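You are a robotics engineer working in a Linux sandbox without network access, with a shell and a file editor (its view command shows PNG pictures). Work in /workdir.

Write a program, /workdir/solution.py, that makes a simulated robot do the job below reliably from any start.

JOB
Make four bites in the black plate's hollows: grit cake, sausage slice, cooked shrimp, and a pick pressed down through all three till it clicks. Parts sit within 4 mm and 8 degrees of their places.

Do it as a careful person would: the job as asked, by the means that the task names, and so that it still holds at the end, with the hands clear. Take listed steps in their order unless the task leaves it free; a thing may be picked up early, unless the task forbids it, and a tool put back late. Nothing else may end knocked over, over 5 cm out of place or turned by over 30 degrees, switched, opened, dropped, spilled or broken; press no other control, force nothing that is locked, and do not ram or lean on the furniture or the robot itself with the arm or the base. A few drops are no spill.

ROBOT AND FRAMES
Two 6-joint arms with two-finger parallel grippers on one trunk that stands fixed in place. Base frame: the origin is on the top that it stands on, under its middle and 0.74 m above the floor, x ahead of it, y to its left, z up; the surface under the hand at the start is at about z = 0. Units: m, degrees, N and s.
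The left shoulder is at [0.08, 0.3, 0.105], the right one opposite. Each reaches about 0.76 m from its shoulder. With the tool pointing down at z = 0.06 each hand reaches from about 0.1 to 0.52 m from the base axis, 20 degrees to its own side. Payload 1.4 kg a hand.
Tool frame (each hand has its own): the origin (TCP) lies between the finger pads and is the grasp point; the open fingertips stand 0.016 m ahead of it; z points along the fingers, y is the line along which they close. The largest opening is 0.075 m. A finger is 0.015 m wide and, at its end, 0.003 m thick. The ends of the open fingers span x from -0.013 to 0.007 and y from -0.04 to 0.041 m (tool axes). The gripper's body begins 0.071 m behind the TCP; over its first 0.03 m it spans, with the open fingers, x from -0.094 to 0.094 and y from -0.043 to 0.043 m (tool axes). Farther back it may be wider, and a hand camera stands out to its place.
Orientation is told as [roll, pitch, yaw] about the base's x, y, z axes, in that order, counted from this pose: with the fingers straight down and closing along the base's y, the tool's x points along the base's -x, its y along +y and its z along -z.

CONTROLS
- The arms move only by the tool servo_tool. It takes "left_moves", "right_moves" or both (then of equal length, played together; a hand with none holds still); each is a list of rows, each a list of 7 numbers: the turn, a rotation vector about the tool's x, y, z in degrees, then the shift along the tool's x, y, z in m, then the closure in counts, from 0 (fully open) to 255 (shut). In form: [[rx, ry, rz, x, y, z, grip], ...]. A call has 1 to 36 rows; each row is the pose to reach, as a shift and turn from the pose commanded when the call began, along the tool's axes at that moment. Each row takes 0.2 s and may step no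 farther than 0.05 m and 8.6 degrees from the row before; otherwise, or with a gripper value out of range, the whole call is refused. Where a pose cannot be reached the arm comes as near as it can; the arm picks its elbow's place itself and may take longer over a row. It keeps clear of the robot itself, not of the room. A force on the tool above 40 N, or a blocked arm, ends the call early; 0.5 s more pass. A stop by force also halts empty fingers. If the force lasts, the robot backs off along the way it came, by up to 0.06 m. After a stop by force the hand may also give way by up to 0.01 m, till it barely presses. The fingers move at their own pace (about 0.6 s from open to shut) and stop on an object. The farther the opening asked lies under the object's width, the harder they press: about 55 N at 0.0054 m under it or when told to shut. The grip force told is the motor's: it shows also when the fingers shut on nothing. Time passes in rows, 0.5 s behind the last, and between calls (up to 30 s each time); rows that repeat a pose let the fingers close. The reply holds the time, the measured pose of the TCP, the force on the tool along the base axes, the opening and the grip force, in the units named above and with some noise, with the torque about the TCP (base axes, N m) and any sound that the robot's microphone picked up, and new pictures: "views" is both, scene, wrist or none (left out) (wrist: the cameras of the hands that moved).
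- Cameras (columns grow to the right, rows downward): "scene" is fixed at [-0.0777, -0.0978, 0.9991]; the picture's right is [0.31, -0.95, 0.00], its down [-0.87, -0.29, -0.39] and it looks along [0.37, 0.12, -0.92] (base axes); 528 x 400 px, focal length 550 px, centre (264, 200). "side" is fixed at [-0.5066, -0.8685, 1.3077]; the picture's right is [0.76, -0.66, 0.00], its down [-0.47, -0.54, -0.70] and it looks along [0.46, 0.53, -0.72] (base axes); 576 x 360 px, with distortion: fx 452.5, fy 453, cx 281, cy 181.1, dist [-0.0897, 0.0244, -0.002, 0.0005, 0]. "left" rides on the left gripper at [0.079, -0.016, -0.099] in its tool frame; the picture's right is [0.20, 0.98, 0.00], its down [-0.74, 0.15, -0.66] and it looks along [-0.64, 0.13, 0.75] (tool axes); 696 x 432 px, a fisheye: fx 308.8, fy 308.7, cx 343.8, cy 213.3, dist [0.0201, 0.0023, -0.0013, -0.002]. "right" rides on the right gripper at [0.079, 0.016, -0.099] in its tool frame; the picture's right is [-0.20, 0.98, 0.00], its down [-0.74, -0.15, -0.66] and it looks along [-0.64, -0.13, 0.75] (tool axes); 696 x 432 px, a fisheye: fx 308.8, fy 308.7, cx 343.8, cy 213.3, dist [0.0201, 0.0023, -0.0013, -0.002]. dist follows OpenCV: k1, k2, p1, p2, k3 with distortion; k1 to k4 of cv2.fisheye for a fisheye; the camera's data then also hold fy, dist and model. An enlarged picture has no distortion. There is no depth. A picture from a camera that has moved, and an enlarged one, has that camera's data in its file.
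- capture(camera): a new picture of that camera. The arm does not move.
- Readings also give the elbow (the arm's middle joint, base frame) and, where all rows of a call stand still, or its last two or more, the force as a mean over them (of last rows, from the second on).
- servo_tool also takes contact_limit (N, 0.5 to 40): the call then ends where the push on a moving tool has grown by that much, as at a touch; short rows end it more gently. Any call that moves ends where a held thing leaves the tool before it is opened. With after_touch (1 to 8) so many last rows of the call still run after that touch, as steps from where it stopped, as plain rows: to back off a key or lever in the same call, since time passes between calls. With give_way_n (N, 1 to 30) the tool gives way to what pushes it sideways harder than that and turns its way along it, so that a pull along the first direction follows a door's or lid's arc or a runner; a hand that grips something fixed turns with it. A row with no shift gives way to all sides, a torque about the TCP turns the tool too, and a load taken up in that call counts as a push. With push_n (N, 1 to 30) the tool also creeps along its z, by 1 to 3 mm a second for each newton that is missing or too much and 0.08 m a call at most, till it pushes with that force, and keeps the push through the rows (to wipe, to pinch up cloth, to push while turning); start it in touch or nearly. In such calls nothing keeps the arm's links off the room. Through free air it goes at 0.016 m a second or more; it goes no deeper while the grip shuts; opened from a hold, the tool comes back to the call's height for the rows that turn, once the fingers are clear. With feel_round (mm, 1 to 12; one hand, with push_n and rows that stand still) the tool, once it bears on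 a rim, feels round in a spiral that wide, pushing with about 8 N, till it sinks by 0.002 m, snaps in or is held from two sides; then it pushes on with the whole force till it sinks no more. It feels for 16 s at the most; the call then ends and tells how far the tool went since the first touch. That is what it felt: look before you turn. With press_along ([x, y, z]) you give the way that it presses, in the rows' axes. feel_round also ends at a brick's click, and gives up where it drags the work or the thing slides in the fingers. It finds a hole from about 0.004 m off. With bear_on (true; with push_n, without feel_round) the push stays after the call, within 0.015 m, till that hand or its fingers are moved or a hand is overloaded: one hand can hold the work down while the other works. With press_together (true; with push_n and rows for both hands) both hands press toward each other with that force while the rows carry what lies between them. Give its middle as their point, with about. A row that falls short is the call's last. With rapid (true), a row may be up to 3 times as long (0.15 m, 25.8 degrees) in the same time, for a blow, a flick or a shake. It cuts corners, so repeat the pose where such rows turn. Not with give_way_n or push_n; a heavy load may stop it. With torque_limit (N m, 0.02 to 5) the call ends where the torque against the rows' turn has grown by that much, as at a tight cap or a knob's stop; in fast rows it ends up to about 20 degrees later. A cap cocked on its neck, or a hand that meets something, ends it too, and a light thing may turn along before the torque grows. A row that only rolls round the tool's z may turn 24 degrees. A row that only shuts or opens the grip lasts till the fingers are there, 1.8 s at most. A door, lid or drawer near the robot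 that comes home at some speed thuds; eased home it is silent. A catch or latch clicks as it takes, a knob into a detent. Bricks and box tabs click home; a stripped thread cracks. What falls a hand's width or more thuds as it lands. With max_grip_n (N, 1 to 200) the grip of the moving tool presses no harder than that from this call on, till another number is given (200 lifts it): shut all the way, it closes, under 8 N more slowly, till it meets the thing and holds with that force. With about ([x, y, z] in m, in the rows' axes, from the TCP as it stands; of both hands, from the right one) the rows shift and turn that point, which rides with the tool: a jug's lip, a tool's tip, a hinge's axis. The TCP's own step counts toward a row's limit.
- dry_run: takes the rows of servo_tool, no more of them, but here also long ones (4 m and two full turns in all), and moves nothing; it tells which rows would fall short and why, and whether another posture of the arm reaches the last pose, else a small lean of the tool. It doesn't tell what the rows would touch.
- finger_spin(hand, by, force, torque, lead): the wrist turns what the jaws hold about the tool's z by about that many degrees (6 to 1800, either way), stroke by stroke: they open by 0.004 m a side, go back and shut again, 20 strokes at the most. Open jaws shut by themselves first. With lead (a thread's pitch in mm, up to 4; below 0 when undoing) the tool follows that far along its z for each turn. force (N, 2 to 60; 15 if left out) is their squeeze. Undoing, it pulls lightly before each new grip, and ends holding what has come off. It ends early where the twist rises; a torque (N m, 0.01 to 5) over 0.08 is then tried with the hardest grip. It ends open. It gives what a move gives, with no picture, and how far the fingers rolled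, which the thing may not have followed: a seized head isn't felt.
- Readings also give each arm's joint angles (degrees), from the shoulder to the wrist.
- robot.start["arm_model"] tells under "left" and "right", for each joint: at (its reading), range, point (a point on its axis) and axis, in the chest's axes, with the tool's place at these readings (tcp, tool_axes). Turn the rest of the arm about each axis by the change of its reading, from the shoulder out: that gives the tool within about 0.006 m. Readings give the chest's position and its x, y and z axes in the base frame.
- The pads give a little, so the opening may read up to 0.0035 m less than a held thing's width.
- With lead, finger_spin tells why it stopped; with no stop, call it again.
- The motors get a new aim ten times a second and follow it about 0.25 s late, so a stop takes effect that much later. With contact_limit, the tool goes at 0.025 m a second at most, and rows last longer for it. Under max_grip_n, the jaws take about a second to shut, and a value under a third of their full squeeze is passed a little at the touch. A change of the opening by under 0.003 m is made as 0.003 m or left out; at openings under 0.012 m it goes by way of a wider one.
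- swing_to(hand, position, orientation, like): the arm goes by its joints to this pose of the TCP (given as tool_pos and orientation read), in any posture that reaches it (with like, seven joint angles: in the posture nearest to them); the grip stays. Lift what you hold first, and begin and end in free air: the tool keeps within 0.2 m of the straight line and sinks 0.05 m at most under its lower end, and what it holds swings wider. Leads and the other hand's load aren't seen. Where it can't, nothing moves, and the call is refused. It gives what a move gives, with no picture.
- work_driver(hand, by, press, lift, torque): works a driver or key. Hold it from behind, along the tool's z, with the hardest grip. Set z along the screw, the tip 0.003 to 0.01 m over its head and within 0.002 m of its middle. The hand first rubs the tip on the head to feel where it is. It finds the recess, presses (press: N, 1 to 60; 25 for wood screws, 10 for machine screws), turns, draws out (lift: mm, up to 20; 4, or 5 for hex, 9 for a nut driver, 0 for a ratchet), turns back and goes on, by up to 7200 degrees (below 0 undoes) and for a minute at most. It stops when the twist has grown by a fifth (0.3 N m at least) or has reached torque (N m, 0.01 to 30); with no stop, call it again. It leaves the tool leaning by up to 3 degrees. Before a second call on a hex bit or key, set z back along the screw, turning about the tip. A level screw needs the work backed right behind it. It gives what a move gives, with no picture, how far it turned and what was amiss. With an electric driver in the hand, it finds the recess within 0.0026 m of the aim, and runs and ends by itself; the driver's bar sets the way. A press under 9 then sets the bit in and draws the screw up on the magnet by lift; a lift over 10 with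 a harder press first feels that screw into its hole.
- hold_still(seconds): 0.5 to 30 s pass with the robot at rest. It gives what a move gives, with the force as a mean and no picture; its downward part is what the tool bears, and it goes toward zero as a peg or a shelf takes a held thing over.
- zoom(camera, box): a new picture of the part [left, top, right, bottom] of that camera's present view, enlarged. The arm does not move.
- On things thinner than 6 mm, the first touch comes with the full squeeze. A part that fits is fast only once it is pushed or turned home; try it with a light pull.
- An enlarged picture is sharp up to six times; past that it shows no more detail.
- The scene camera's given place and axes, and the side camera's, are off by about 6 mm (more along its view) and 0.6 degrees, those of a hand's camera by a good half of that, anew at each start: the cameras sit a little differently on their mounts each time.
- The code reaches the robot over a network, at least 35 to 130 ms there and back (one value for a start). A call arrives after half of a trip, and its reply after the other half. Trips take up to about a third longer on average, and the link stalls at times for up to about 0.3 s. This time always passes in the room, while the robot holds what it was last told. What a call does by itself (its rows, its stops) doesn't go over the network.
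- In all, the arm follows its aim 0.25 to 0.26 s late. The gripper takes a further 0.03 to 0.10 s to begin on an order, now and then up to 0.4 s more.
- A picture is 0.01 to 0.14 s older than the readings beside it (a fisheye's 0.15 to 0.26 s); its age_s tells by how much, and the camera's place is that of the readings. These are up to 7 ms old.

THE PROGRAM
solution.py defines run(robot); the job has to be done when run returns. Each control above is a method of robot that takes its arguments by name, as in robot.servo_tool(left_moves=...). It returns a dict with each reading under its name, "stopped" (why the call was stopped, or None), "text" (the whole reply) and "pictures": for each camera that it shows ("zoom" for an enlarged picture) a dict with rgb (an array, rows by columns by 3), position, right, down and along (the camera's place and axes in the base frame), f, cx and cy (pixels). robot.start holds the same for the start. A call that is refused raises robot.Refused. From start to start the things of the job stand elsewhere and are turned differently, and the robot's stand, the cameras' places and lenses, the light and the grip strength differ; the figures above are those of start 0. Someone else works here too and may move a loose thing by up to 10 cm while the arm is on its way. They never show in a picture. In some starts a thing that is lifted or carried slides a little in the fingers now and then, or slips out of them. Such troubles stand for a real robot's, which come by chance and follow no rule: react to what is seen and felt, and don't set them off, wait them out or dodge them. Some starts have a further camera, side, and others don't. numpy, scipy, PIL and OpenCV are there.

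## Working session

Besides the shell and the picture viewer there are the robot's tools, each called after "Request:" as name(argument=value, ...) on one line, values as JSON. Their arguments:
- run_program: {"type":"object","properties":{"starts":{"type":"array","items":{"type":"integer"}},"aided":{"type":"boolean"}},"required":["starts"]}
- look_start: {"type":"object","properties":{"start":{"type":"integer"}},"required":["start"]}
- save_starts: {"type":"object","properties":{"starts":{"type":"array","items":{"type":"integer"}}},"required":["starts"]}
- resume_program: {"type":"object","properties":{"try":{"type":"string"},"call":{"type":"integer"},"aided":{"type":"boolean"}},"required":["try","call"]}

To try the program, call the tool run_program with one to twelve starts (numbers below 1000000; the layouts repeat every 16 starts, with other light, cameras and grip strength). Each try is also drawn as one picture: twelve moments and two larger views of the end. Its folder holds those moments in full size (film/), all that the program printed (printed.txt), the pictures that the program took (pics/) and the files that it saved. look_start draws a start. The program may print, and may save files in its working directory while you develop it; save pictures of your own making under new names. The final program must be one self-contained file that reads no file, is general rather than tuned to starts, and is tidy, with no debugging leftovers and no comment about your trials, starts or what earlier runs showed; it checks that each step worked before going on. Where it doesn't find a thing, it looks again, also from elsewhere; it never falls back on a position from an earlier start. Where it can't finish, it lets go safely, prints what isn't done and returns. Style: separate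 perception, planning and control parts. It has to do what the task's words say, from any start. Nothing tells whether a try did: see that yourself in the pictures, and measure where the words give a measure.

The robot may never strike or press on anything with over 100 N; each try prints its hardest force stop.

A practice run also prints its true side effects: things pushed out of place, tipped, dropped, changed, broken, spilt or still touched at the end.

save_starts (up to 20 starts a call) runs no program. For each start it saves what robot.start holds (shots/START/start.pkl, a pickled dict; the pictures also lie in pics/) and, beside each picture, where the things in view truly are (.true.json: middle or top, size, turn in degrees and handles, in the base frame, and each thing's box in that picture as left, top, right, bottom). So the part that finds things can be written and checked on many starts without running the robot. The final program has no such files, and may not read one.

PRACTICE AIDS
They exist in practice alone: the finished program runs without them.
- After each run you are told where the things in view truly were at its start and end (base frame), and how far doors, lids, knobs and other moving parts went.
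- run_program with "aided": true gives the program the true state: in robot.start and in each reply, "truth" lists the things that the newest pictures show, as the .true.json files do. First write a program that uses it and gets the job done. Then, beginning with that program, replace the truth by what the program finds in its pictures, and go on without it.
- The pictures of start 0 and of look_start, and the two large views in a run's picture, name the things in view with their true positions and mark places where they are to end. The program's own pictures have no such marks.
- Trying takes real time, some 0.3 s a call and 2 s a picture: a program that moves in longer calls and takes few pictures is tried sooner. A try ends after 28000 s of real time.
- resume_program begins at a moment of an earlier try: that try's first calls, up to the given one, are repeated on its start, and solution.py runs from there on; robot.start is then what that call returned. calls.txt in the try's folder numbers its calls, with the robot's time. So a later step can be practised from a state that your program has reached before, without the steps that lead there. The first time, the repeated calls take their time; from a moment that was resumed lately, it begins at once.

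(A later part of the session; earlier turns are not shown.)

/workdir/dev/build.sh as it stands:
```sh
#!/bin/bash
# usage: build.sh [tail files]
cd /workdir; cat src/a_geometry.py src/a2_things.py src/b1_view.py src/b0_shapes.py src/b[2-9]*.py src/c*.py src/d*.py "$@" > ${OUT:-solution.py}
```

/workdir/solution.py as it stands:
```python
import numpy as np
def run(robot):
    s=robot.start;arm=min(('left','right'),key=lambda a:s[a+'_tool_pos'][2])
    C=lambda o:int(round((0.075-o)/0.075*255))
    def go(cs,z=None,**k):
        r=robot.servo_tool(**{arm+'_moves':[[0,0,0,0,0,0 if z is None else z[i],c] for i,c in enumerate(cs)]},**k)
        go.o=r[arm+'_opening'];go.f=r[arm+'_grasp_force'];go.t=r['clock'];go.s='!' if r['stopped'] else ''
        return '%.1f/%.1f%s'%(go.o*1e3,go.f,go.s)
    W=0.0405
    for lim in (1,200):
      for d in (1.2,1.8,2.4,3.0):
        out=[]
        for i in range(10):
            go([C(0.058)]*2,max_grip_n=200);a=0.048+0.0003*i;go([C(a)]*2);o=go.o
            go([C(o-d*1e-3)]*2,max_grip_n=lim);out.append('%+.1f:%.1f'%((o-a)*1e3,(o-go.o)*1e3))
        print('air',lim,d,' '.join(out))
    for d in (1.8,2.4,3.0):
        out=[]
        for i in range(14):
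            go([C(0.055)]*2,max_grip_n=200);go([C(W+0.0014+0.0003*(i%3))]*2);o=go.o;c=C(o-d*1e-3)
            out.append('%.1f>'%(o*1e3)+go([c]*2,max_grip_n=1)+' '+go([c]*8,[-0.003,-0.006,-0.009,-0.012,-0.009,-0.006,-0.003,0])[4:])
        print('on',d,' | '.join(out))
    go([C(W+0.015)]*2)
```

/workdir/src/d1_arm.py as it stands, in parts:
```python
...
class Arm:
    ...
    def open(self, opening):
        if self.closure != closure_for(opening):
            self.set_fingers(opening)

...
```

```bash
cd /workdir && cat src/a2_things.py src/c3_world.py dev/trace.py dev/log.py
```

```text
@dataclass(frozen=True)
class Kind:
    name: str
    radius: float
    height: float
    seat: float  # the height of its underside in a finished bite
    width: float  # the opening at which the fingers touch it
    stiffness: float  # between the fingers, in N/m
    run_in: float  # from so much wider, one step of the fingers holds it without a dent
    clearance: float  # of the fingertips over its underside
    lift: float  # how far it goes straight up and down
    lean: float  # of the hand, where there is a choice


CAKE = Kind("grit cake", 0.026, 0.020, 0.007, 0.0495, 900, 0.0, 0.006, 0.045, 5 * DEG)
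SAUSAGE = Kind("sausage slice", 0.021, 0.010, 0.027, 0.0417, 2400, 0.002, 0.0025, 0.045, 5 * DEG)
SHRIMP = Kind("shrimp", 0.022, 0.015, 0.037, 0.0407, 2400, 0.002, 0.002, 0.045, 5 * DEG)
PICK = Kind("pick", 0.007, 0.078, 0.011, 0.013, np.inf, 0.0, 0.059, 0.056, 15 * DEG)
KINDS = (CAKE, SAUSAGE, SHRIMP, PICK)

# The recipe card's steps: which part goes into which hollows, counted from the left.
STEPS = [(CAKE, (0, 1, 2, 3)), *[(kind, hollows) for hollows in ((0,), (1, 2, 3)) for kind in KINDS[1:]]]
SHRIMP_MIDDLE, SHRIMP_WIDTH = np.array([0.0008, 0.0019, 0]), 0.041  # between fingers that just touch it
SHRIMP_TURN = 119 * DEG  # of its open side from the plate's x, as the card draws it

PLATE_SIZE = np.array([0.324, 0.092, 0.012])
PLATE_CORNER = 0.0203
HOLLOWS = np.array([[x, 0, 0] for x in (-0.117, -0.039, 0.039, 0.117)])  # the plate's x points to the robot's right
HOLLOW_RADIUS = 0.0295
HOLE_RADIUS = 0.0033
TRAY_FLOOR, HOLDER_FLOOR = 0.004, 0.005
STANDS = {SHRIMP: (0.05, 0.0), PICK: (0.032, 0.03)}  # radius and height of the piece of tray or holder under one part
PICK_HEAD = 0.069  # its middle, from the tip
CARD_WIDTH, CARD_LENGTH, CARD_LEAN = 0.42, 0.297, 32 * DEG
WALL_BEHIND_CARD = 0.19

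FULL_OPENING = 0.075
FINGERS_DOWN = np.diag([-1.0, 1.0, -1.0])
PAD_POINT = np.array([-0.001, 0, 0.012])  # in tool axes; it meets a held part's axis


@dataclass(eq=False)
class Part:
    kind: Kind
    pose: np.ndarray
    score: float = 0.0


class World:
    """What is known of the table, in the scene camera's reckoning. A bite's parts have their poses in its hollow's frame."""

    def __init__(self, arms):
        self.arms = arms
        self.plate, self.card, self.clutter = None, None, None
        self.loose, self.stands, self.spots = [], [], []
        self.bites = [[] for _ in HOLLOWS]
        self.shunned = {arm: [] for arm in arms}
        self.retakes = Counter()

    def site(self, hollow):
        return self.plate @ frame(HOLLOWS[hollow])

    def stack(self, hollow):
        return [Part(part.kind, self.site(hollow) @ part.pose) for part in self.bites[hollow]]

    def placed(self):
        return [part for hollow in range(len(HOLLOWS)) for part in self.stack(hollow)]

    def lacking(self, kind):
        return [hollow for hollow, bite in enumerate(self.bites) if len(bite) <= KINDS.index(kind)]

    def short_of(self, kind):
        return sum(part.kind is kind for part in self.loose) < len(self.lacking(kind))

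    def next_step(self):
        """The kind of part that the card asks for next and the hollows that it may go to; None when all is done."""
        for kind, hollows in STEPS:
            waiting = [hollow for hollow in self.lacking(kind) if hollow in hollows]
            if waiting:
                return kind, waiting
        return None

    def beyond_plate(self, points):
        local = apply(inverse(self.plate), points)
        return rounded_box(local[..., 0], local[..., 1], *PLATE_SIZE[:2] / 2, PLATE_CORNER)

    def on_plate(self, part):
        return self.beyond_plate(origin(part.pose)) < 0.7 * part.kind.radius

    def ground(self, points, kind):
        """The height of what a part of this kind would lie on at these points; minus infinity for the table."""
        spots = frame(points)
        in_hollow = np.min([apart(spots, self.site(hollow)) for hollow in range(len(HOLLOWS))], axis=0) < HOLLOW_RADIUS
        heights = np.where(self.beyond_plate(points) < 0, origin(self.plate)[2] + np.where(in_hollow, CAKE.seat, PLATE_SIZE[2]), -np.inf)
        for part in self.placed() + self.loose:
            if KINDS.index(part.kind) < KINDS.index(kind):
                heights = np.where(apart(spots, part.pose) < part.kind.radius, np.maximum(heights, origin(part.pose)[2] + part.kind.height), heights)
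        return heights

    def laid(self, part, eye):
        """The pose of a part that was seen from eye, moved along that line of sight until it lies on something."""
        kind, top = part.kind, origin(part.pose) + part.kind.height * UP
        underside = np.vstack([ring(share * kind.radius, 0, 24) for share in (0.3, 0.6, 0.92)])

        def at(height, slope=(0, 0)):
            place = top + (top - eye) * (height + kind.height - top[2]) / (top - eye)[2]
            return frame(place, turn([slope[1], -slope[0], 0])) @ level(-kind.height * UP, heading(part.pose))

        for height in np.arange(0.045, 0.002, -0.001):
            ground = self.ground(origin(at(height)) + underside, kind)
            if ground.max() >= height:
                *slope, middle = linprog(UP, -(underside + UP), -ground.clip(0), bounds=[(-0.7, 0.7)] * 2 + [(0, None)]).x
                if middle >= height:
                    return at(min(middle, height + 0.001), slope)
        return at(np.clip(origin(part.pose)[2], -0.001, TRAY_FLOOR + 0.001))

    def strays(self):
        """The loose parts on the plate, topmost first."""
        return sorted(filter(self.on_plate, self.loose), key=lambda part: -origin(part.pose)[2])

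    def move_plate(self, pose):
        for part in self.strays():
            part.pose = pose @ inverse(self.plate) @ part.pose
        self.plate = pose

    def accept(self, part, hollow):
        """A loose part that sits well becomes the top of that bite. Tells whether it did."""
        if not self.sits_well(part, hollow):
            return False
        self.loose.remove(part)
        self.bites[hollow].append(Part(part.kind, inverse(self.site(hollow)) @ part.pose))
        return True

    def sits_well(self, part, hollow):
        """Whether a part lies safely within the job's limits, and so that a pick will pass. The margin shrinks with each retake."""
        goal, more = self.goal(part.kind, hollow), min(self.retakes[part.kind, hollow], 3)
        if part.kind in (CAKE, PICK):
            return apart(part.pose, goal) < 0.0027 + 0.0004 * more
        return apart(part.pose, self.site(hollow)) < 0.0027 + 0.0003 * more and apart(part.pose, goal) < 0.002 + 0.0005 * more and (
            part.kind is SAUSAGE or abs(wrap(heading(part.pose) - heading(goal))) < (5 + 0.7 * more) * DEG)

    def goal(self, kind, hollow):
        """A pick goes over the holes beneath it; a slice half way between the cake's hole and the hollow's middle."""
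        holes = [origin(part.pose) for part in self.bites[hollow][:2]]
        marks = {PICK: holes, SAUSAGE: [*holes[:1], UP]}.get(kind) or [UP]
        return self.site(hollow) @ level([*np.mean(marks, axis=0)[:2], kind.seat], SHRIMP_TURN)

    def prisms(self, but=None, slack=0.003):
        """All things on the table but one, those that are less well known taken as wider by slack."""
        card = self.card @ frame(axes=turn([0, CARD_LEAN, 0])) @ frame([0.1, 0, 0])
        prisms = [block(card, 0.2 + 2 * slack, CARD_WIDTH + 2 * slack, CARD_LENGTH),
                  block(self.card @ frame([WALL_BEHIND_CARD + 0.5, 0, 0]), 1, 3, 1),
                  block(self.plate, *PLATE_SIZE, PLATE_CORNER), *self.stands]
        prisms += [post(part.pose, part.kind.radius + slack, part.kind.height) for part in self.loose if part is not but]
        return prisms + [post(part.pose, part.kind.radius, part.kind.height) for part in self.placed()]

    def in_sight(self, part, eye):
        """Whether nothing of the parked robot stands between eye and a part."""
        return prism_distance(robot_prisms(self.arms), np.linspace(origin(part.pose), eye, 50)).min() > 0.04

    def space(self, kinematics, but=None, slack=0.003):
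        return Space(kinematics, self.prisms(but, slack) + robot_prisms(self.arms, kinematics), self.clutter, self.shunned[kinematics])

    def map_table(self, tops):
        """Notes the holder and tray, the clutter and the free spots from top views, of which the first is the newest."""
        bare = tops[0].bare()
        self.stands = [stand for stand in self.stands if not sample(np.uint8(bare), TopView.cells(origin(stand.pose)[None]), 0)]
        for part in self.loose:
            foot = level(origin(part.pose) * [1, 1, 0])
            if part.kind in STANDS and not self.on_plate(part) and all(apart(foot, stand.pose) > 0.01 for stand in self.stands):
                self.stands.append(post(foot, *STANDS[part.kind]))
        distance = prism_distance(self.prisms() + robot_prisms(self.arms), tops[0].points)
        clear = np.uint8((distance < 0.045) | np.any([top.bare() for top in tops], axis=0) | ~np.any([top.seen for top in tops], axis=0))
        outside, inside = (cv2.distanceTransform(mask, cv2.DIST_L2, 5) for mask in (clear, 1 - clear))
        self.clutter = np.minimum(outside - inside, 1000) * TopView.STEP
        free = np.minimum(cv2.distanceTransform(np.uint8(bare), cv2.DIST_L2, 5) * TopView.STEP, distance)
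        between_arms = (abs(tops[0].points[..., 1]) < 0.3) & (abs(tops[0].points[..., 0] - 0.25) < 0.2)
        self.spots = [origin(pose) for pose, _ in tops[0].peaks([free * between_arms], 0.04, 0.07)]


# ---- dev trace
import sys
_KN={'grit cake':CAKE,'sausage slice':SAUSAGE,'cooked shrimp':SHRIMP,'bamboo pick':PICK}
_U=np.array([1e3,1e3,1e3,1/DEG,1/DEG,1/DEG]);_G={}
def _f(x,n=1): return '['+' '.join('%.*f'%(n,v) for v in np.ravel(x))+']'
def P(*a):
    open('trace.txt','a').write('%d %.0f '%(_G['r'].n,_G['r'].clock)+' '.join(map(str,a))+'\n')
def _keep(tag,view,**k):
    LOG.append(dict(tag=tag,n=_G['r'].n,pose=view.pose,hidden=np.packbits(view.hidden),truth=_G['r'].truth,**k))
def _wrapf(name,after):
    f=globals()[name]
    def g(*a,**k):
        r=f(*a,**k);after(r,*a,**k);return r
    globals()[name]=g
def _wrapm(cls,name,after=None,before=None):
    f=getattr(cls,name)
    def g(*a,**k):
        if before: before(*a,**k)
        r=f(*a,**k)
        if after: after(r,*a,**k)
        return r
    setattr(cls,name,g)
def _true(kind,pose):
    """truth of the nearest such part relative to the true plate, in my plate frame; and mine"""
    T=_G['r'].truth;W=_G['job'].world
    if not T or W.plate is None: return ''
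    for t in T:
        if 'plate' in t['name']: _G['plate']=level([*t['centre'][:2],0],(t['yaw']%180-180)*DEG)
    C=[t for t in T if _KN.get(t['name']) is kind]
    if not C or 'plate' not in _G: return ''
    mine=inverse(W.plate)@pose;loc=[apply(inverse(_G['plate']),[*t['centre'][:2],t['foot_top_z'][0]]) for t in C];i=np.argmin([np.linalg.norm(l-origin(mine)) for l in loc])
    return 'vs true %s tilt %s'%(_f((origin(mine)-loc[i])*1e3),C[i].get('tilt'))+(' yaw %.0f'%(wrap(heading(mine)-C[i]['yaw']*DEG+heading(_G['plate']))/DEG) if kind is SHRIMP else '')
def _mp(r,view,part,reach,*a,**k):
    if reach==0.008 and r.score<0.6: return
    P('  measure',part.kind.name[:4],_f(origin(r.pose),3),'d',_f((difference(r.pose,part.pose)*_U)[[0,1,2,5]]),'sup %.2f'%r.score,'cand %.2f'%part.score,_true(r.kind,r.pose));_keep('part',view,kind=part.kind.name,prior=part.pose,reach=reach,result=r.pose,score=r.score)
def _mh(r,view,part,tool,opening):
    P('  held',part.kind.name[:4],'d(tool)',_f(difference(inverse(tool)@r.pose,inverse(tool)@part.pose)*_U),'sup %.2f'%r.score,'tilt %.1f'%(tilt(r.pose)/DEG),'grip %.1f'%max(a.squeeze for a in _G['job'].arms),_true(r.kind,r.pose));_keep('held',view,kind=part.kind.name,prior=part.pose,tool=tool,opening=opening,result=r.pose,score=r.score)
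def _ml(r,view,plate):
    P('  plate d',_f(difference(r.pose,plate)*_U),'sup %.2f'%r.support);_keep('plate',view,prior=plate,result=r.pose)
_wrapf('measure_part',_mp);_wrapf('measure_held',_mh);_wrapf('measure_plate',_ml)
_wrapf('calibrate',lambda r,s,K,m,p,l:P('calib',_f(r[2]),'plate d',_f(difference(r[1],p)*_U),'off',_f(K.offsets/DEG)))
_wrapm(Arm,'settle',lambda r,a,*b,**k:P('  settle',_f(r*_U),'calls',_G['r'].n-_G['n0']),lambda *a,**k:_G.update(n0=_G['r'].n))
def _fo(r,a,*b,**k):
    if _G.get('settling') and len(b[0]): _G['hist'].append((_f((a.aim-a.angles)/DEG,2),_f((b[0][-1]-a.angles)/DEG,2),_f(a.way,0),_f(_G['r'].last[a.name+'_ft_force'])))
_wrapm(Arm,'follow',_fo)
def _se(r,a,*b,**k):
    _G['settling']=False
    if len(_G['hist'])>6:
        P('     angles',_f(a.angles/DEG,0))
        for h in _G['hist']: P('     aim-read %s goal-read %s way %s F %s'%h)
_wrapm(Arm,'settle',_se,lambda *a,**k:_G.update(settling=True,hist=[]))
_wrapm(Arm,'first_barred',lambda r,a,q:r is None or P('  BARRED',a.name,r,'of',len(q),_f(q[r]/DEG,0),'%.3f'%a.opening))
_wrapm(Arm,'snapshot',lambda r,a:a.calibrated or LOG.append(dict(tag='cal',n=_G['r'].n,arm=a.name,angles=r.angles,opening=r.opening,mount=a.mount,plate=_G['job'].world.plate)))
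_wrapm(Arm,'slide',lambda r,a,t,*s:s and P('  slide',_f(difference(a.tool,t)*_U)))
_wrapm(Arm,'close',lambda r,a,f,*b:P('  shut %.4f %.1f N asked %.4f'%(a.opening,a.squeeze,f),'stop' if a.aim is None else ''))
_wrapm(Arm,'take_aim',lambda r,a:origin(a.tool)[2]<0.1 and P('  take aim',_f(difference(a.tool,_G['t0'])*_U)),lambda a:_G.update(t0=a.tool))
_wrapm(Arm,'press',lambda r,a,t,f:P('  press',r,_f(difference(a.tool,t)*_U),'calls',_G['r'].n-_G['n0']),lambda a,t,f:(_G.update(n0=_G['r'].n),P('  before press',_f(difference(a.tool,t)*_U))))
_wrapm(Job,'choose',lambda m,*a:P('MOVE',m.part.kind.name,m.arm.name,_f(origin(m.part.pose),3),'->',m.hollow if m.spot is None else _f(origin(m.spot),3),'cost %.1f lean %.0f'%(m.cost,np.arccos(np.clip(-m.grip[2,2],-1,1))/DEG*np.sign(m.grip[2,0]+1e-9))))
def _sv(r,j):
    W=j.world;P('survey plate',_f(origin(W.plate),3),'%.1f'%(heading(W.plate)/DEG),'card',_f(origin(W.card),3),[sum(p.kind is k for p in W.loose) for k in KINDS],'spots',len(W.spots))
    cv2.imwrite('clutter%d.png'%_G['r'].n,np.uint8(np.clip(128+W.clutter*2000,0,255)).T[::-1,::-1])
_wrapm(Job,'survey',_sv)
def _acc(r,w,part,h):
    p=inverse(w.site(h))@part.pose
    P('PLACED' if r else 'LEFT LOOSE',part.kind.name,h,_f(origin(p)*1e3),'%.1f'%((heading(p)-SHRIMP_TURN)/DEG) if part.kind is SHRIMP else '')
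_wrapm(World,'accept',_acc)
def _gc(j):
    if j.move: P('  get clear holding',j.move.part.kind.name,'opening %.4f'%j.move.arm.opening,'tool',_f(origin(j.move.arm.tool),3))
_wrapm(Job,'get_clear',None,_gc)
def _tr(r,j):
    for t in _G['r'].truth or []:
        if t['name'] in _KN and (t.get('tilt') or 0)>3: P('  TILTED',t['name'],_f(t['centre'],3),'foot/top',_f(t['foot_top_z'],3),'tilt',t.get('tilt'))
    P('  bites',[len(b) for b in j.world.bites],'strays',[(p.kind.name,_f(origin(p.pose),3)) for p in j.world.strays()])
_wrapm(Job,'survey',_tr)
_wrapm(Job,'__init__',lambda r,j,robot:(_G.update(job=j),LOG.append(dict(tag='start',n=0,start={k:v for k,v in robot.start.items() if k!='pictures'}))))
_si=Setback.__init__
def _sb(s,m): _si(s,m);_G['settling']=False;sys._getframe(2).f_code.co_name=='set_fingers' or P(type(s).__name__.upper(),m.replace('\n',' ')[:200])
Setback.__init__=_sb
_run=run
def run(robot):
    _G['r']=r=Spy(robot);t0=time.time()
    try: _run(r)
    except Exception: traceback.print_exc();P(traceback.format_exc())
    finally: save();print('calls',r.n,'clock',r.clock,'real %.0f cpu %.0f'%(time.time()-t0,time.process_time()))
MOST_SETBACKS=8


# ---- dev
import pickle, time, os, traceback
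np.set_printoptions(suppress=True, linewidth=200, precision=3)
LOG = []
class Spy:
    def __init__(s, robot):
        s.r = robot; s.start = robot.start; s.Refused = robot.Refused; s.clock = 0; s.truth = robot.start.get('truth'); s.n = 0; s.last = robot.start
    def __getattr__(s, name):
        f = getattr(s.r, name)
        def call(**k):
            r = f(**k); s.n += 1; s.clock = r.get('clock', s.clock); s.last = r
            if r.get('truth'): s.truth = r['truth']
            x = [x for x in r['text'].split('\n') if not x.startswith(('left_', 'right_', 'chest', 'clock', 'taken')) and 'joints allow' not in x and 'times;' not in x and 'stops so far' not in x and not x.startswith('stopped in')]
            if (x and x != ['heard: snap'] or r['stopped']) and name != 'dry_run': print('  !!', s.n, s.clock, name, str(x)[:150], str(r['stopped'])[:60])
            return r
        return call
def save(): pickle.dump(LOG, open('log.pkl', 'wb'))
```

```bash
cd /workdir && dev/build.sh dev/log.py dev/trace.py && python -c "import ast;ast.parse(open('solution.py').read())" && cp -r src tmp/src_ctx13a && nproc
```

```text
2
```

Request:
run_program(starts=[4,20,36,12,10,22,23,24,25,32,35,30], aided=true)

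```text
start 4: the program ran to its end; ended at 1377 s after 1043 calls; force stops 0; side effects: bite sausage0 broken; bite shrimp1 broken; bite cake2 broken; picture: runs/056_start4/film.png
truly, at the start (base frame, m): long stoneware plate middle [0.293, -0.161, 0.006], turned -91.0 degrees; grit cake middle [0.462, 0.164, 0.01], turned 90.0 degrees; sausage slice middle [0.093, 0.03, 0.005], turned 29.0 degrees; cooked shrimp middle [0.463, -0.081, 0.011], turned -85.0 degrees; grit cake middle [0.079, -0.107, 0.01], turned -98.0 degrees; sausage slice middle [0.336, 0.057, 0.005], turned 68.0 degrees; cooked shrimp middle [0.458, -0.159, 0.011], turned 5.0 degrees; grit cake middle [0.607, 0.098, 0.01], turned 66.0 degrees; sausage slice middle [0.256, -0.571, 0.005], turned 0.0 degrees; cooked shrimp middle [0.451, -0.235, 0.011], turned 120.0 degrees; grit cake middle [0.34, 0.175, 0.01], turned -27.0 degrees; sausage slice middle [0.615, -0.477, 0.005], turned 44.0 degrees; cooked shrimp middle [0.444, -0.313, 0.011], turned -165.0 degrees; bamboo pick middle [0.319, -0.491, 0.044], turned -101.0 degrees; bamboo pick middle [0.364, -0.5, 0.044], turned -101.0 degrees; bamboo pick middle [0.409, -0.509, 0.044], turned -101.0 degrees
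truly, at the end (base frame, m): long stoneware plate middle [0.293, -0.161, 0.006], turned -91.0 degrees; grit cake middle [0.297, -0.045, 0.017], turned 57.0 degrees; sausage slice middle [0.295, -0.123, 0.032], turned 27.0 degrees; cooked shrimp middle [0.294, -0.201, 0.044], turned 29.0 degrees; grit cake middle [0.29, -0.278, 0.017], turned -91.0 degrees; sausage slice middle [0.291, -0.278, 0.032], turned 25.0 degrees; cooked shrimp middle [0.458, -0.158, 0.011], turned 5.0 degrees; grit cake middle [0.294, -0.202, 0.017], turned 37.0 degrees; sausage slice middle [0.293, -0.201, 0.032], turned 73.0 degrees; cooked shrimp middle [0.29, -0.279, 0.044], turned 27.0 degrees; grit cake middle [0.295, -0.123, 0.017], turned -65.0 degrees; sausage slice middle [0.296, -0.045, 0.032], turned 52.0 degrees; cooked shrimp middle [0.295, -0.045, 0.044], turned 26.0 degrees; bamboo pick middle [0.297, -0.045, 0.05], turned -24.0 degrees; bamboo pick middle [0.364, -0.5, 0.044], turned -101.0 degrees; bamboo pick middle [0.409, -0.509, 0.044], turned -101.0 degrees
  !! 123 178.0 servo_tool [] stopped in row 2 (left hand): the held thing left the tool; 
  !! 148 215.5 servo_tool [] stopped in row 2 (left hand): the held thing left the tool; 
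  !! 154 222.6 servo_tool [] stopped in row 2 (left hand): the held thing left the tool; 
  !! 160 230.6 servo_tool [] stopped in row 2 (left hand): the held thing left the tool; 
  !! 166 237.3 servo_tool [] stopped in row 2 (left hand): the held thing left the tool; 
  !! 175 247.6 servo_tool [] stopped in row 2 (left hand): the held thing left the tool; 
Setback: the fingers did not close on a grit cake.
  !! 218 296.5 servo_tool [] stopped in row 2 (right hand): the held thing left the tool;
  !! 250 345.9 servo_tool [] stopped in row 2 (left hand): the held thing left the tool; 
  !! 254 350.2 servo_tool [] stopped in row 2 (left hand): the held thing left the tool; 
Setback: the fingers did not close on a shrimp.
Setback: a shrimp is no longer where it was.
Setback: a shrimp is no longer where it was.
Setback: a shrimp is no longer where it was.
Setback: a shrimp is no longer where it was.
Setback: a shrimp is no longer where it was.
Setback: the left arm has no free way.
Bite 1: done.
Bite 2: not done, it lacks: shrimp, pick.
Bite 3: not done, it lacks: pick.
Bite 4: not done, it lacks: pick.
calls 1043 clock 1376.5 real 1870 cpu 214

start 20: the program ran to its end; ended at 1106 s after 815 calls; force stops 0; side effects: none; picture: runs/056_start20/film.png
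truly, at the start (base frame, m): long stoneware plate middle [0.293, -0.161, 0.006], turned -91.0 degrees; grit cake middle [0.462, 0.164, 0.01], turned 90.0 degrees; sausage slice middle [0.093, 0.03, 0.005], turned 29.0 degrees; cooked shrimp middle [0.463, -0.081, 0.011], turned -85.0 degrees; grit cake middle [0.079, -0.107, 0.01], turned -98.0 degrees; sausage slice middle [0.336, 0.057, 0.005], turned 68.0 degrees; cooked shrimp middle [0.458, -0.159, 0.011], turned 5.0 degrees; grit cake middle [0.607, 0.098, 0.01], turned 66.0 degrees; sausage slice middle [0.256, -0.571, 0.005], turned 0.0 degrees; cooked shrimp middle [0.451, -0.235, 0.011], turned 120.0 degrees; grit cake middle [0.34, 0.175, 0.01], turned -27.0 degrees; sausage slice middle [0.615, -0.477, 0.005], turned 44.0 degrees; cooked shrimp middle [0.444, -0.313, 0.011], turned -165.0 degrees; bamboo pick middle [0.319, -0.491, 0.044], turned -101.0 degrees; bamboo pick middle [0.364, -0.5, 0.044], turned -101.0 degrees; bamboo pick middle [0.409, -0.509, 0.044], turned -101.0 degrees
truly, at the end (base frame, m): long stoneware plate middle [0.293, -0.161, 0.006], turned -91.0 degrees; grit cake middle [0.296, -0.043, 0.017], turned 57.0 degrees; sausage slice middle [0.294, -0.125, 0.032], turned 31.0 degrees; cooked shrimp middle [0.29, -0.279, 0.044], turned 27.0 degrees; grit cake middle [0.289, -0.28, 0.017], turned -116.0 degrees; sausage slice middle [0.29, -0.203, 0.032], turned -6.0 degrees; cooked shrimp middle [0.293, -0.125, 0.044], turned 26.0 degrees; grit cake middle [0.291, -0.203, 0.017], turned 66.0 degrees; sausage slice middle [0.289, -0.28, 0.032], turned 67.0 degrees; cooked shrimp middle [0.29, -0.202, 0.044], turned 30.0 degrees; grit cake middle [0.294, -0.125, 0.017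], turned -66.0 degrees; sausage slice middle [0.296, -0.043, 0.032], turned 52.0 degrees; cooked shrimp middle [0.298, -0.045, 0.044], turned 29.0 degrees; bamboo pick middle [0.291, -0.203, 0.05], turned -49.0 degrees; bamboo pick middle [0.289, -0.28, 0.05], turned -64.0 degrees; bamboo pick middle [0.296, -0.043, 0.05], turned -28.0 degrees
  !! 116 158.8 servo_tool [] stopped in row 2 (left hand): the held thing left the tool; 
  !! 118 160.7 swing_to ['stopped (left hand): the held thing left the tool; the commanded pose is now the measured one'] stopped (left hand): the held thing left the tool; the comma
  !! 141 199.3 servo_tool [] stopped in row 2 (right hand): the held thing left the tool;
  !! 149 207.6 servo_tool [] stopped in row 2 (right hand): the held thing left the tool;
Setback: the fingers did not get round a grit cake.
  !! 215 296.1 servo_tool [] stopped in row 1 (left hand): the held thing left the tool; 
Setback: the left arm stopped: stopped in row 1 (left hand): the held thing left the tool; the commanded pose is now the measured one.
Setback: the grit cake has left the fingers.
  !! 318 411.7 servo_tool [] stopped in row 2 (left hand): the held thing left the tool; 
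Setback: the fingers did not close on a sausage slice.
Bite 1: done.
Bite 2: done.
Bite 3: done.
Bite 4: done.
calls 815 clock 1103.1 real 1592 cpu 53

start 36: the program ran to its end; ended at 1026 s after 736 calls; force stops 0; side effects: bite shrimp0 broken; bite sausage2 broken; bite shrimp2 broken; picture: runs/056_start36/film.png
truly, at the start (base frame, m): long stoneware plate middle [0.293, -0.161, 0.006], turned -91.0 degrees; grit cake middle [0.462, 0.164, 0.01], turned 90.0 degrees; sausage slice middle [0.093, 0.03, 0.005], turned 29.0 degrees; cooked shrimp middle [0.463, -0.081, 0.011], turned -85.0 degrees; grit cake middle [0.079, -0.107, 0.01], turned -98.0 degrees; sausage slice middle [0.336, 0.057, 0.005], turned 68.0 degrees; cooked shrimp middle [0.458, -0.159, 0.011], turned 5.0 degrees; grit cake middle [0.607, 0.098, 0.01], turned 66.0 degrees; sausage slice middle [0.256, -0.571, 0.005], turned 0.0 degrees; cooked shrimp middle [0.451, -0.235, 0.011], turned 120.0 degrees; grit cake middle [0.34, 0.175, 0.01], turned -27.0 degrees; sausage slice middle [0.615, -0.477, 0.005], turned 44.0 degrees; cooked shrimp middle [0.444, -0.313, 0.011], turned -165.0 degrees; bamboo pick middle [0.319, -0.491, 0.044], turned -101.0 degrees; bamboo pick middle [0.364, -0.5, 0.044], turned -101.0 degrees; bamboo pick middle [0.409, -0.509, 0.044], turned -101.0 degrees
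truly, at the end (base frame, m): long stoneware plate middle [0.293, -0.161, 0.006], turned -91.0 degrees; grit cake middle [0.295, -0.044, 0.017], turned 56.0 degrees; sausage slice middle [0.294, -0.124, 0.032], turned 10.0 degrees; cooked shrimp middle [0.293, -0.201, 0.044], turned 27.0 degrees; grit cake middle [0.288, -0.278, 0.017], turned -111.0 degrees; sausage slice middle [0.293, -0.201, 0.032], turned 45.0 degrees; cooked shrimp middle [0.294, -0.125, 0.044], turned 26.0 degrees; grit cake middle [0.293, -0.201, 0.017], turned 43.0 degrees; sausage slice middle [0.288, -0.278, 0.032], turned 56.0 degrees; cooked shrimp middle [0.29, -0.279, 0.044], turned 26.0 degrees; grit cake middle [0.294, -0.124, 0.017], turned -73.0 degrees; sausage slice middle [0.296, -0.045, 0.032], turned 52.0 degrees; cooked shrimp middle [0.295, -0.046, 0.044], turned 27.0 degrees; bamboo pick middle [0.295, -0.044, 0.05], turned -23.0 degrees; bamboo pick middle [0.288, -0.278, 0.05], turned -67.0 degrees; bamboo pick middle [0.294, -0.124, 0.05], turned -35.0 degrees
  !! 134 140.8 servo_tool [] stopped in row 2 (right hand): the held thing left the tool;
  !! 244 309.1 servo_tool [] stopped in row 2 (left hand): the held thing left the tool; 
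  !! 253 319.4 servo_tool [] stopped in row 2 (left hand): the held thing left the tool; 
Bite 1: done.
Bite 2: done.
Bite 3: done.
Bite 4: done.
calls 736 clock 1023.0 real 1536 cpu 45

start 12: the program ran to its end; ended at 1134 s after 811 calls; force stops 0; side effects: bite shrimp1 broken; picture: runs/056_start12/film.png
truly, at the start (base frame, m): long stoneware plate middle [0.201, 0.051, 0.006], turned 122.0 degrees; grit cake middle [0.201, 0.282, 0.01], turned -52.0 degrees; sausage slice middle [0.524, 0.362, 0.005], turned 37.0 degrees; cooked shrimp middle [0.445, 0.225, 0.011], turned -82.0 degrees; grit cake middle [0.4, 0.477, 0.01], turned -151.0 degrees; sausage slice middle [0.282, 0.459, 0.005], turned 41.0 degrees; cooked shrimp middle [0.444, 0.147, 0.011], turned 8.0 degrees; grit cake middle [0.376, 0.344, 0.01], turned 67.0 degrees; sausage slice middle [0.528, -0.187, 0.005], turned -36.0 degrees; cooked shrimp middle [0.44, 0.07, 0.011], turned 123.0 degrees; grit cake middle [0.601, 0.357, 0.01], turned -169.0 degrees; sausage slice middle [0.172, -0.156, 0.005], turned -130.0 degrees; cooked shrimp middle [0.437, -0.008, 0.011], turned -162.0 degrees; bamboo pick middle [0.311, -0.186, 0.044], turned -89.0 degrees; bamboo pick middle [0.357, -0.186, 0.044], turned -89.0 degrees; bamboo pick middle [0.403, -0.185, 0.044], turned -89.0 degrees
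truly, at the end (base frame, m): long stoneware plate middle [0.201, 0.051, 0.006], turned 122.0 degrees; grit cake middle [0.262, -0.051, 0.017], turned -180.0 degrees; sausage slice middle [0.18, 0.082, 0.032], turned -76.0 degrees; cooked shrimp middle [0.181, 0.081, 0.044], turned 61.0 degrees; grit cake middle [0.139, 0.152, 0.017], turned 80.0 degrees; sausage slice middle [0.138, 0.152, 0.032], turned -103.0 degrees; cooked shrimp middle [0.263, -0.05, 0.044], turned 61.0 degrees; grit cake middle [0.18, 0.082, 0.017], turned -3.0 degrees; sausage slice middle [0.221, 0.016, 0.032], turned -13.0 degrees; cooked shrimp middle [0.139, 0.151, 0.044], turned 61.0 degrees; grit cake middle [0.222, 0.016, 0.017], turned -164.0 degrees; sausage slice middle [0.262, -0.05, 0.032], turned -108.0 degrees; cooked shrimp middle [0.221, 0.015, 0.044], turned 60.0 degrees; bamboo pick middle [0.139, 0.152, 0.05], turned -62.0 degrees; bamboo pick middle [0.222, 0.016, 0.05], turned -48.0 degrees; bamboo pick middle [0.18, 0.082, 0.05], turned -24.0 degrees
  !! 82 117.2 servo_tool [] stopped in row 2 (left hand): the held thing left the tool; 
  !! 88 124.5 servo_tool [] stopped in row 2 (left hand): the held thing left the tool; 
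Setback: the fingers did not close on a grit cake.
  !! 170 221.8 servo_tool [] stopped in row 2 (left hand): the held thing left the tool; 
  !! 177 229.3 servo_tool [] stopped in row 2 (left hand): the held thing left the tool; 
  !! 189 242.7 servo_tool [] stopped in row 2 (left hand): the held thing left the tool; 
  !! 197 251.3 servo_tool [] stopped in row 2 (left hand): the held thing left the tool; 
  !! 220 285.1 servo_tool [] stopped in row 2 (left hand): the held thing left the tool; 
  !! 234 300.9 servo_tool [] stopped in row 2 (left hand): the held thing left the tool; 
Setback: a grit cake is no longer where it was.
Setback: the fingers did not get round a grit cake.
  !! 307 379.4 servo_tool [] stopped in row 2 (left hand): the held thing left the tool; 
  !! 316 389.3 servo_tool [] stopped in row 2 (left hand): the held thing left the tool; 
  !! 320 393.5 servo_tool [] stopped in row 2 (left hand): the held thing left the tool; 
  !! 329 403.4 servo_tool [] stopped in row 2 (left hand): the held thing left the tool; 
Setback: the fingers did not close on a grit cake.
  !! 374 458.2 servo_tool [] stopped in row 2 (left hand): the held thing left the tool; 
  !! 658 882.8 servo_tool [] stopped in row 2 (left hand): the held thing left the tool; 
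Bite 1: done.
Bite 2: done.
Bite 3: done.
Bite 4: done.
calls 811 clock 1131.0 real 1634 cpu 53

start 10: the program ran to its end; ended at 985 s after 672 calls; force stops 0; side effects: none; picture: runs/056_start10/film.png
truly, at the start (base frame, m): long stoneware plate middle [0.312, 0.102, 0.006], turned -91.0 degrees; grit cake middle [0.12, 0.061, 0.01], turned -157.0 degrees; sausage slice middle [0.499, 0.37, 0.005], turned 165.0 degrees; cooked shrimp middle [0.435, 0.238, 0.011], turned -72.0 degrees; grit cake middle [0.608, 0.382, 0.01], turned -63.0 degrees; sausage slice middle [0.373, 0.441, 0.005], turned 173.0 degrees; cooked shrimp middle [0.448, 0.161, 0.011], turned 18.0 degrees; grit cake middle [0.207, 0.198, 0.01], turned -53.0 degrees; sausage slice middle [0.137, -0.172, 0.005], turned 26.0 degrees; cooked shrimp middle [0.458, 0.085, 0.011], turned 133.0 degrees; grit cake middle [0.305, 0.363, 0.01], turned -21.0 degrees; sausage slice middle [0.182, -0.04, 0.005], turned 154.0 degrees; cooked shrimp middle [0.469, 0.008, 0.011], turned -152.0 degrees; bamboo pick middle [0.36, -0.175, 0.044], turned -79.0 degrees; bamboo pick middle [0.405, -0.166, 0.044], turned -79.0 degrees; bamboo pick middle [0.45, -0.157, 0.044], turned -79.0 degrees
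truly, at the end (base frame, m): long stoneware plate middle [0.312, 0.102, 0.006], turned -91.0 degrees; grit cake middle [0.31, -0.016, 0.017], turned 167.0 degrees; sausage slice middle [0.313, 0.062, 0.032], turned 118.0 degrees; cooked shrimp middle [0.31, 0.062, 0.044], turned 27.0 degrees; grit cake middle [0.313, 0.219, 0.017], turned -28.0 degrees; sausage slice middle [0.313, 0.219, 0.032], turned 142.0 degrees; cooked shrimp middle [0.309, -0.015, 0.044], turned 27.0 degrees; grit cake middle [0.312, 0.062, 0.017], turned -81.0 degrees; sausage slice middle [0.31, -0.017, 0.032], turned -21.0 degrees; cooked shrimp middle [0.314, 0.22, 0.044], turned 31.0 degrees; grit cake middle [0.31, 0.141, 0.017], turned -83.0 degrees; sausage slice middle [0.311, 0.141, 0.032], turned 107.0 degrees; cooked shrimp middle [0.311, 0.14, 0.044], turned 27.0 degrees; bamboo pick middle [0.313, 0.219, 0.05], turned -62.0 degrees; bamboo pick middle [0.312, 0.062, 0.05], turned -88.0 degrees; bamboo pick middle [0.31, -0.016, 0.05], turned -45.0 degrees
  !! 84 125.2 servo_tool [] stopped in row 2 (right hand): the held thing left the tool;
  !! 90 132.1 servo_tool [] stopped in row 2 (right hand): the held thing left the tool;
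  !! 116 172.9 servo_tool [] stopped in row 2 (left hand): the held thing left the tool; 
  !! 122 180.0 servo_tool [] stopped in row 2 (left hand): the held thing left the tool; 
  !! 148 217.0 servo_tool [] stopped in row 1 (left hand): the held thing left the tool; 
Setback: the fingers did not close on a grit cake.
  !! 205 276.6 servo_tool [] stopped in row 2 (left hand): the held thing left the tool; 
  !! 240 324.1 servo_tool [] stopped in row 2 (left hand): the held thing left the tool; 
  !! 494 695.2 servo_tool [] stopped in row 2 (left hand): the held thing left the tool; 
Bite 1: done.
Bite 2: done.
Bite 3: done.
Bite 4: done.
calls 672 clock 982.1 real 1413 cpu 40

start 22: the program ran to its end; ended at 945 s after 685 calls; force stops 0; side effects: bite shrimp0 broken; picture: runs/056_start22/film.png
truly, at the start (base frame, m): long stoneware plate middle [0.323, 0.121, 0.006], turned -87.0 degrees; grit cake middle [0.352, 0.468, 0.01], turned -82.0 degrees; sausage slice middle [0.211, 0.14, 0.005], turned 175.0 degrees; cooked shrimp middle [0.446, 0.221, 0.011], turned -76.0 degrees; grit cake middle [0.513, 0.355, 0.01], turned 136.0 degrees; sausage slice middle [0.427, 0.53, 0.005], turned 27.0 degrees; cooked shrimp middle [0.452, 0.143, 0.011], turned 14.0 degrees; grit cake middle [0.181, 0.289, 0.01], turned 118.0 degrees; sausage slice middle [0.171, 0.039, 0.005], turned -54.0 degrees; cooked shrimp middle [0.457, 0.067, 0.011], turned 129.0 degrees; grit cake middle [0.393, 0.385, 0.01], turned 123.0 degrees; sausage slice middle [0.161, -0.149, 0.005], turned -114.0 degrees; cooked shrimp middle [0.462, -0.011, 0.011], turned -156.0 degrees; bamboo pick middle [0.305, -0.151, 0.044], turned -75.0 degrees; bamboo pick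 middle [0.349, -0.139, 0.044], turned -75.0 degrees; bamboo pick middle [0.393, -0.127, 0.044], turned -75.0 degrees
truly, at the end (base frame, m): long stoneware plate middle [0.323, 0.121, 0.006], turned -87.0 degrees; grit cake middle [0.329, 0.002, 0.017], turned 161.0 degrees; sausage slice middle [0.326, 0.082, 0.032], turned 166.0 degrees; cooked shrimp middle [0.325, 0.081, 0.044], turned 31.0 degrees; grit cake middle [0.317, 0.236, 0.017], turned -22.0 degrees; sausage slice middle [0.321, 0.161, 0.032], turned -22.0 degrees; cooked shrimp middle [0.318, 0.237, 0.044], turned 32.0 degrees; grit cake middle [0.326, 0.081, 0.017], turned -18.0 degrees; sausage slice middle [0.317, 0.236, 0.032], turned 68.0 degrees; cooked shrimp middle [0.328, 0.002, 0.044], turned 33.0 degrees; grit cake middle [0.32, 0.16, 0.017], turned -58.0 degrees; sausage slice middle [0.329, 0.003, 0.032], turned -96.0 degrees; cooked shrimp middle [0.321, 0.159, 0.044], turned 31.0 degrees; bamboo pick middle [0.329, 0.002, 0.05], turned -59.0 degrees; bamboo pick middle [0.326, 0.081, 0.05], turned -19.0 degrees; bamboo pick middle [0.32, 0.16, 0.05], turned -66.0 degrees
  !! 126 147.7 servo_tool [] stopped in row 2 (left hand): the held thing left the tool; 
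  !! 148 172.5 servo_tool [] stopped in row 2 (left hand): the held thing left the tool; 
  !! 152 176.6 servo_tool [] stopped in row 2 (left hand): the held thing left the tool; 
Setback: the fingers did not close on a grit cake.
  !! 211 238.0 servo_tool [] stopped in row 2 (left hand): the held thing left the tool; 
  !! 241 286.4 servo_tool [] stopped in row 2 (left hand): the held thing left the tool; 
  !! 245 290.3 servo_tool [] stopped in row 2 (left hand): the held thing left the tool; 
  !! 248 293.3 servo_tool [] stopped in row 2 (left hand): the held thing left the tool; 
  !! 270 327.2 servo_tool [] stopped in row 2 (left hand): the held thing left the tool; 
Bite 1: done.
Bite 2: done.
Bite 3: done.
Bite 4: done.
calls 685 clock 942.7 real 1361 cpu 53

start 23: the program ran to its end; ended at 1333 s after 957 calls; force stops 0; side effects: bite shrimp3 broken; picture: runs/056_start23/film.png
truly, at the start (base frame, m): long stoneware plate middle [0.322, 0.063, 0.006], turned -89.0 degrees; grit cake middle [0.151, -0.035, 0.01], turned -152.0 degrees; sausage slice middle [0.528, 0.365, 0.005], turned 17.0 degrees; cooked shrimp middle [0.481, 0.205, 0.011], turned -81.0 degrees; grit cake middle [0.306, 0.277, 0.01], turned 116.0 degrees; sausage slice middle [0.196, 0.311, 0.005], turned 53.0 degrees; cooked shrimp middle [0.48, 0.127, 0.011], turned 9.0 degrees; grit cake middle [0.341, 0.39, 0.01], turned -118.0 degrees; sausage slice middle [0.42, -0.279, 0.005], turned -79.0 degrees; cooked shrimp middle [0.479, 0.05, 0.011], turned 124.0 degrees; grit cake middle [0.19, 0.057, 0.01], turned 135.0 degrees; sausage slice middle [0.233, -0.092, 0.005], turned -77.0 degrees; cooked shrimp middle [0.476, -0.028, 0.011], turned -161.0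 degrees; bamboo pick middle [0.36, -0.173, 0.044], turned -104.0 degrees; bamboo pick middle [0.405, -0.185, 0.044], turned -104.0 degrees; bamboo pick middle [0.449, -0.196, 0.044], turned -104.0 degrees
truly, at the end (base frame, m): long stoneware plate middle [0.322, 0.063, 0.006], turned -89.0 degrees; grit cake middle [0.322, 0.023, 0.017], turned -126.0 degrees; sausage slice middle [0.321, 0.102, 0.032], turned 156.0 degrees; cooked shrimp middle [0.323, 0.022, 0.044], turned 30.0 degrees; grit cake middle [0.321, 0.102, 0.017], turned 86.0 degrees; sausage slice middle [0.319, 0.181, 0.032], turned 8.0 degrees; cooked shrimp middle [0.321, -0.055, 0.044], turned 29.0 degrees; grit cake middle [0.32, 0.181, 0.017], turned -145.0 degrees; sausage slice middle [0.322, -0.054, 0.032], turned -60.0 degrees; cooked shrimp middle [0.322, 0.103, 0.044], turned 30.0 degrees; grit cake middle [0.323, -0.055, 0.017], turned 147.0 degrees; sausage slice middle [0.322, 0.022, 0.032], turned -98.0 degrees; cooked shrimp middle [0.32, 0.18, 0.044], turned 31.0 degrees; bamboo pick middle [0.32, 0.181, 0.05], turned -41.0 degrees; bamboo pick middle [0.321, 0.102, 0.05], turned -40.0 degrees; bamboo pick middle [0.323, -0.055, 0.05], turned -143.0 degrees
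  !! 82 119.4 servo_tool [] stopped in row 2 (right hand): the held thing left the tool;
  !! 100 140.1 servo_tool [] stopped in row 2 (right hand): the held thing left the tool;
  !! 106 146.8 servo_tool [] stopped in row 2 (right hand): the held thing left the tool;
  !! 110 151.1 servo_tool [] stopped in row 2 (right hand): the held thing left the tool;
  !! 114 155.6 servo_tool [] stopped in row 2 (right hand): the held thing left the tool;
Setback: the fingers did not close on a grit cake.
  !! 150 196.4 servo_tool [] stopped in row 2 (left hand): the held thing left the tool; 
  !! 156 203.0 servo_tool [] stopped in row 2 (left hand): the held thing left the tool; 
  !! 177 230.8 servo_tool [] stopped in row 2 (left hand): the held thing left the tool; 
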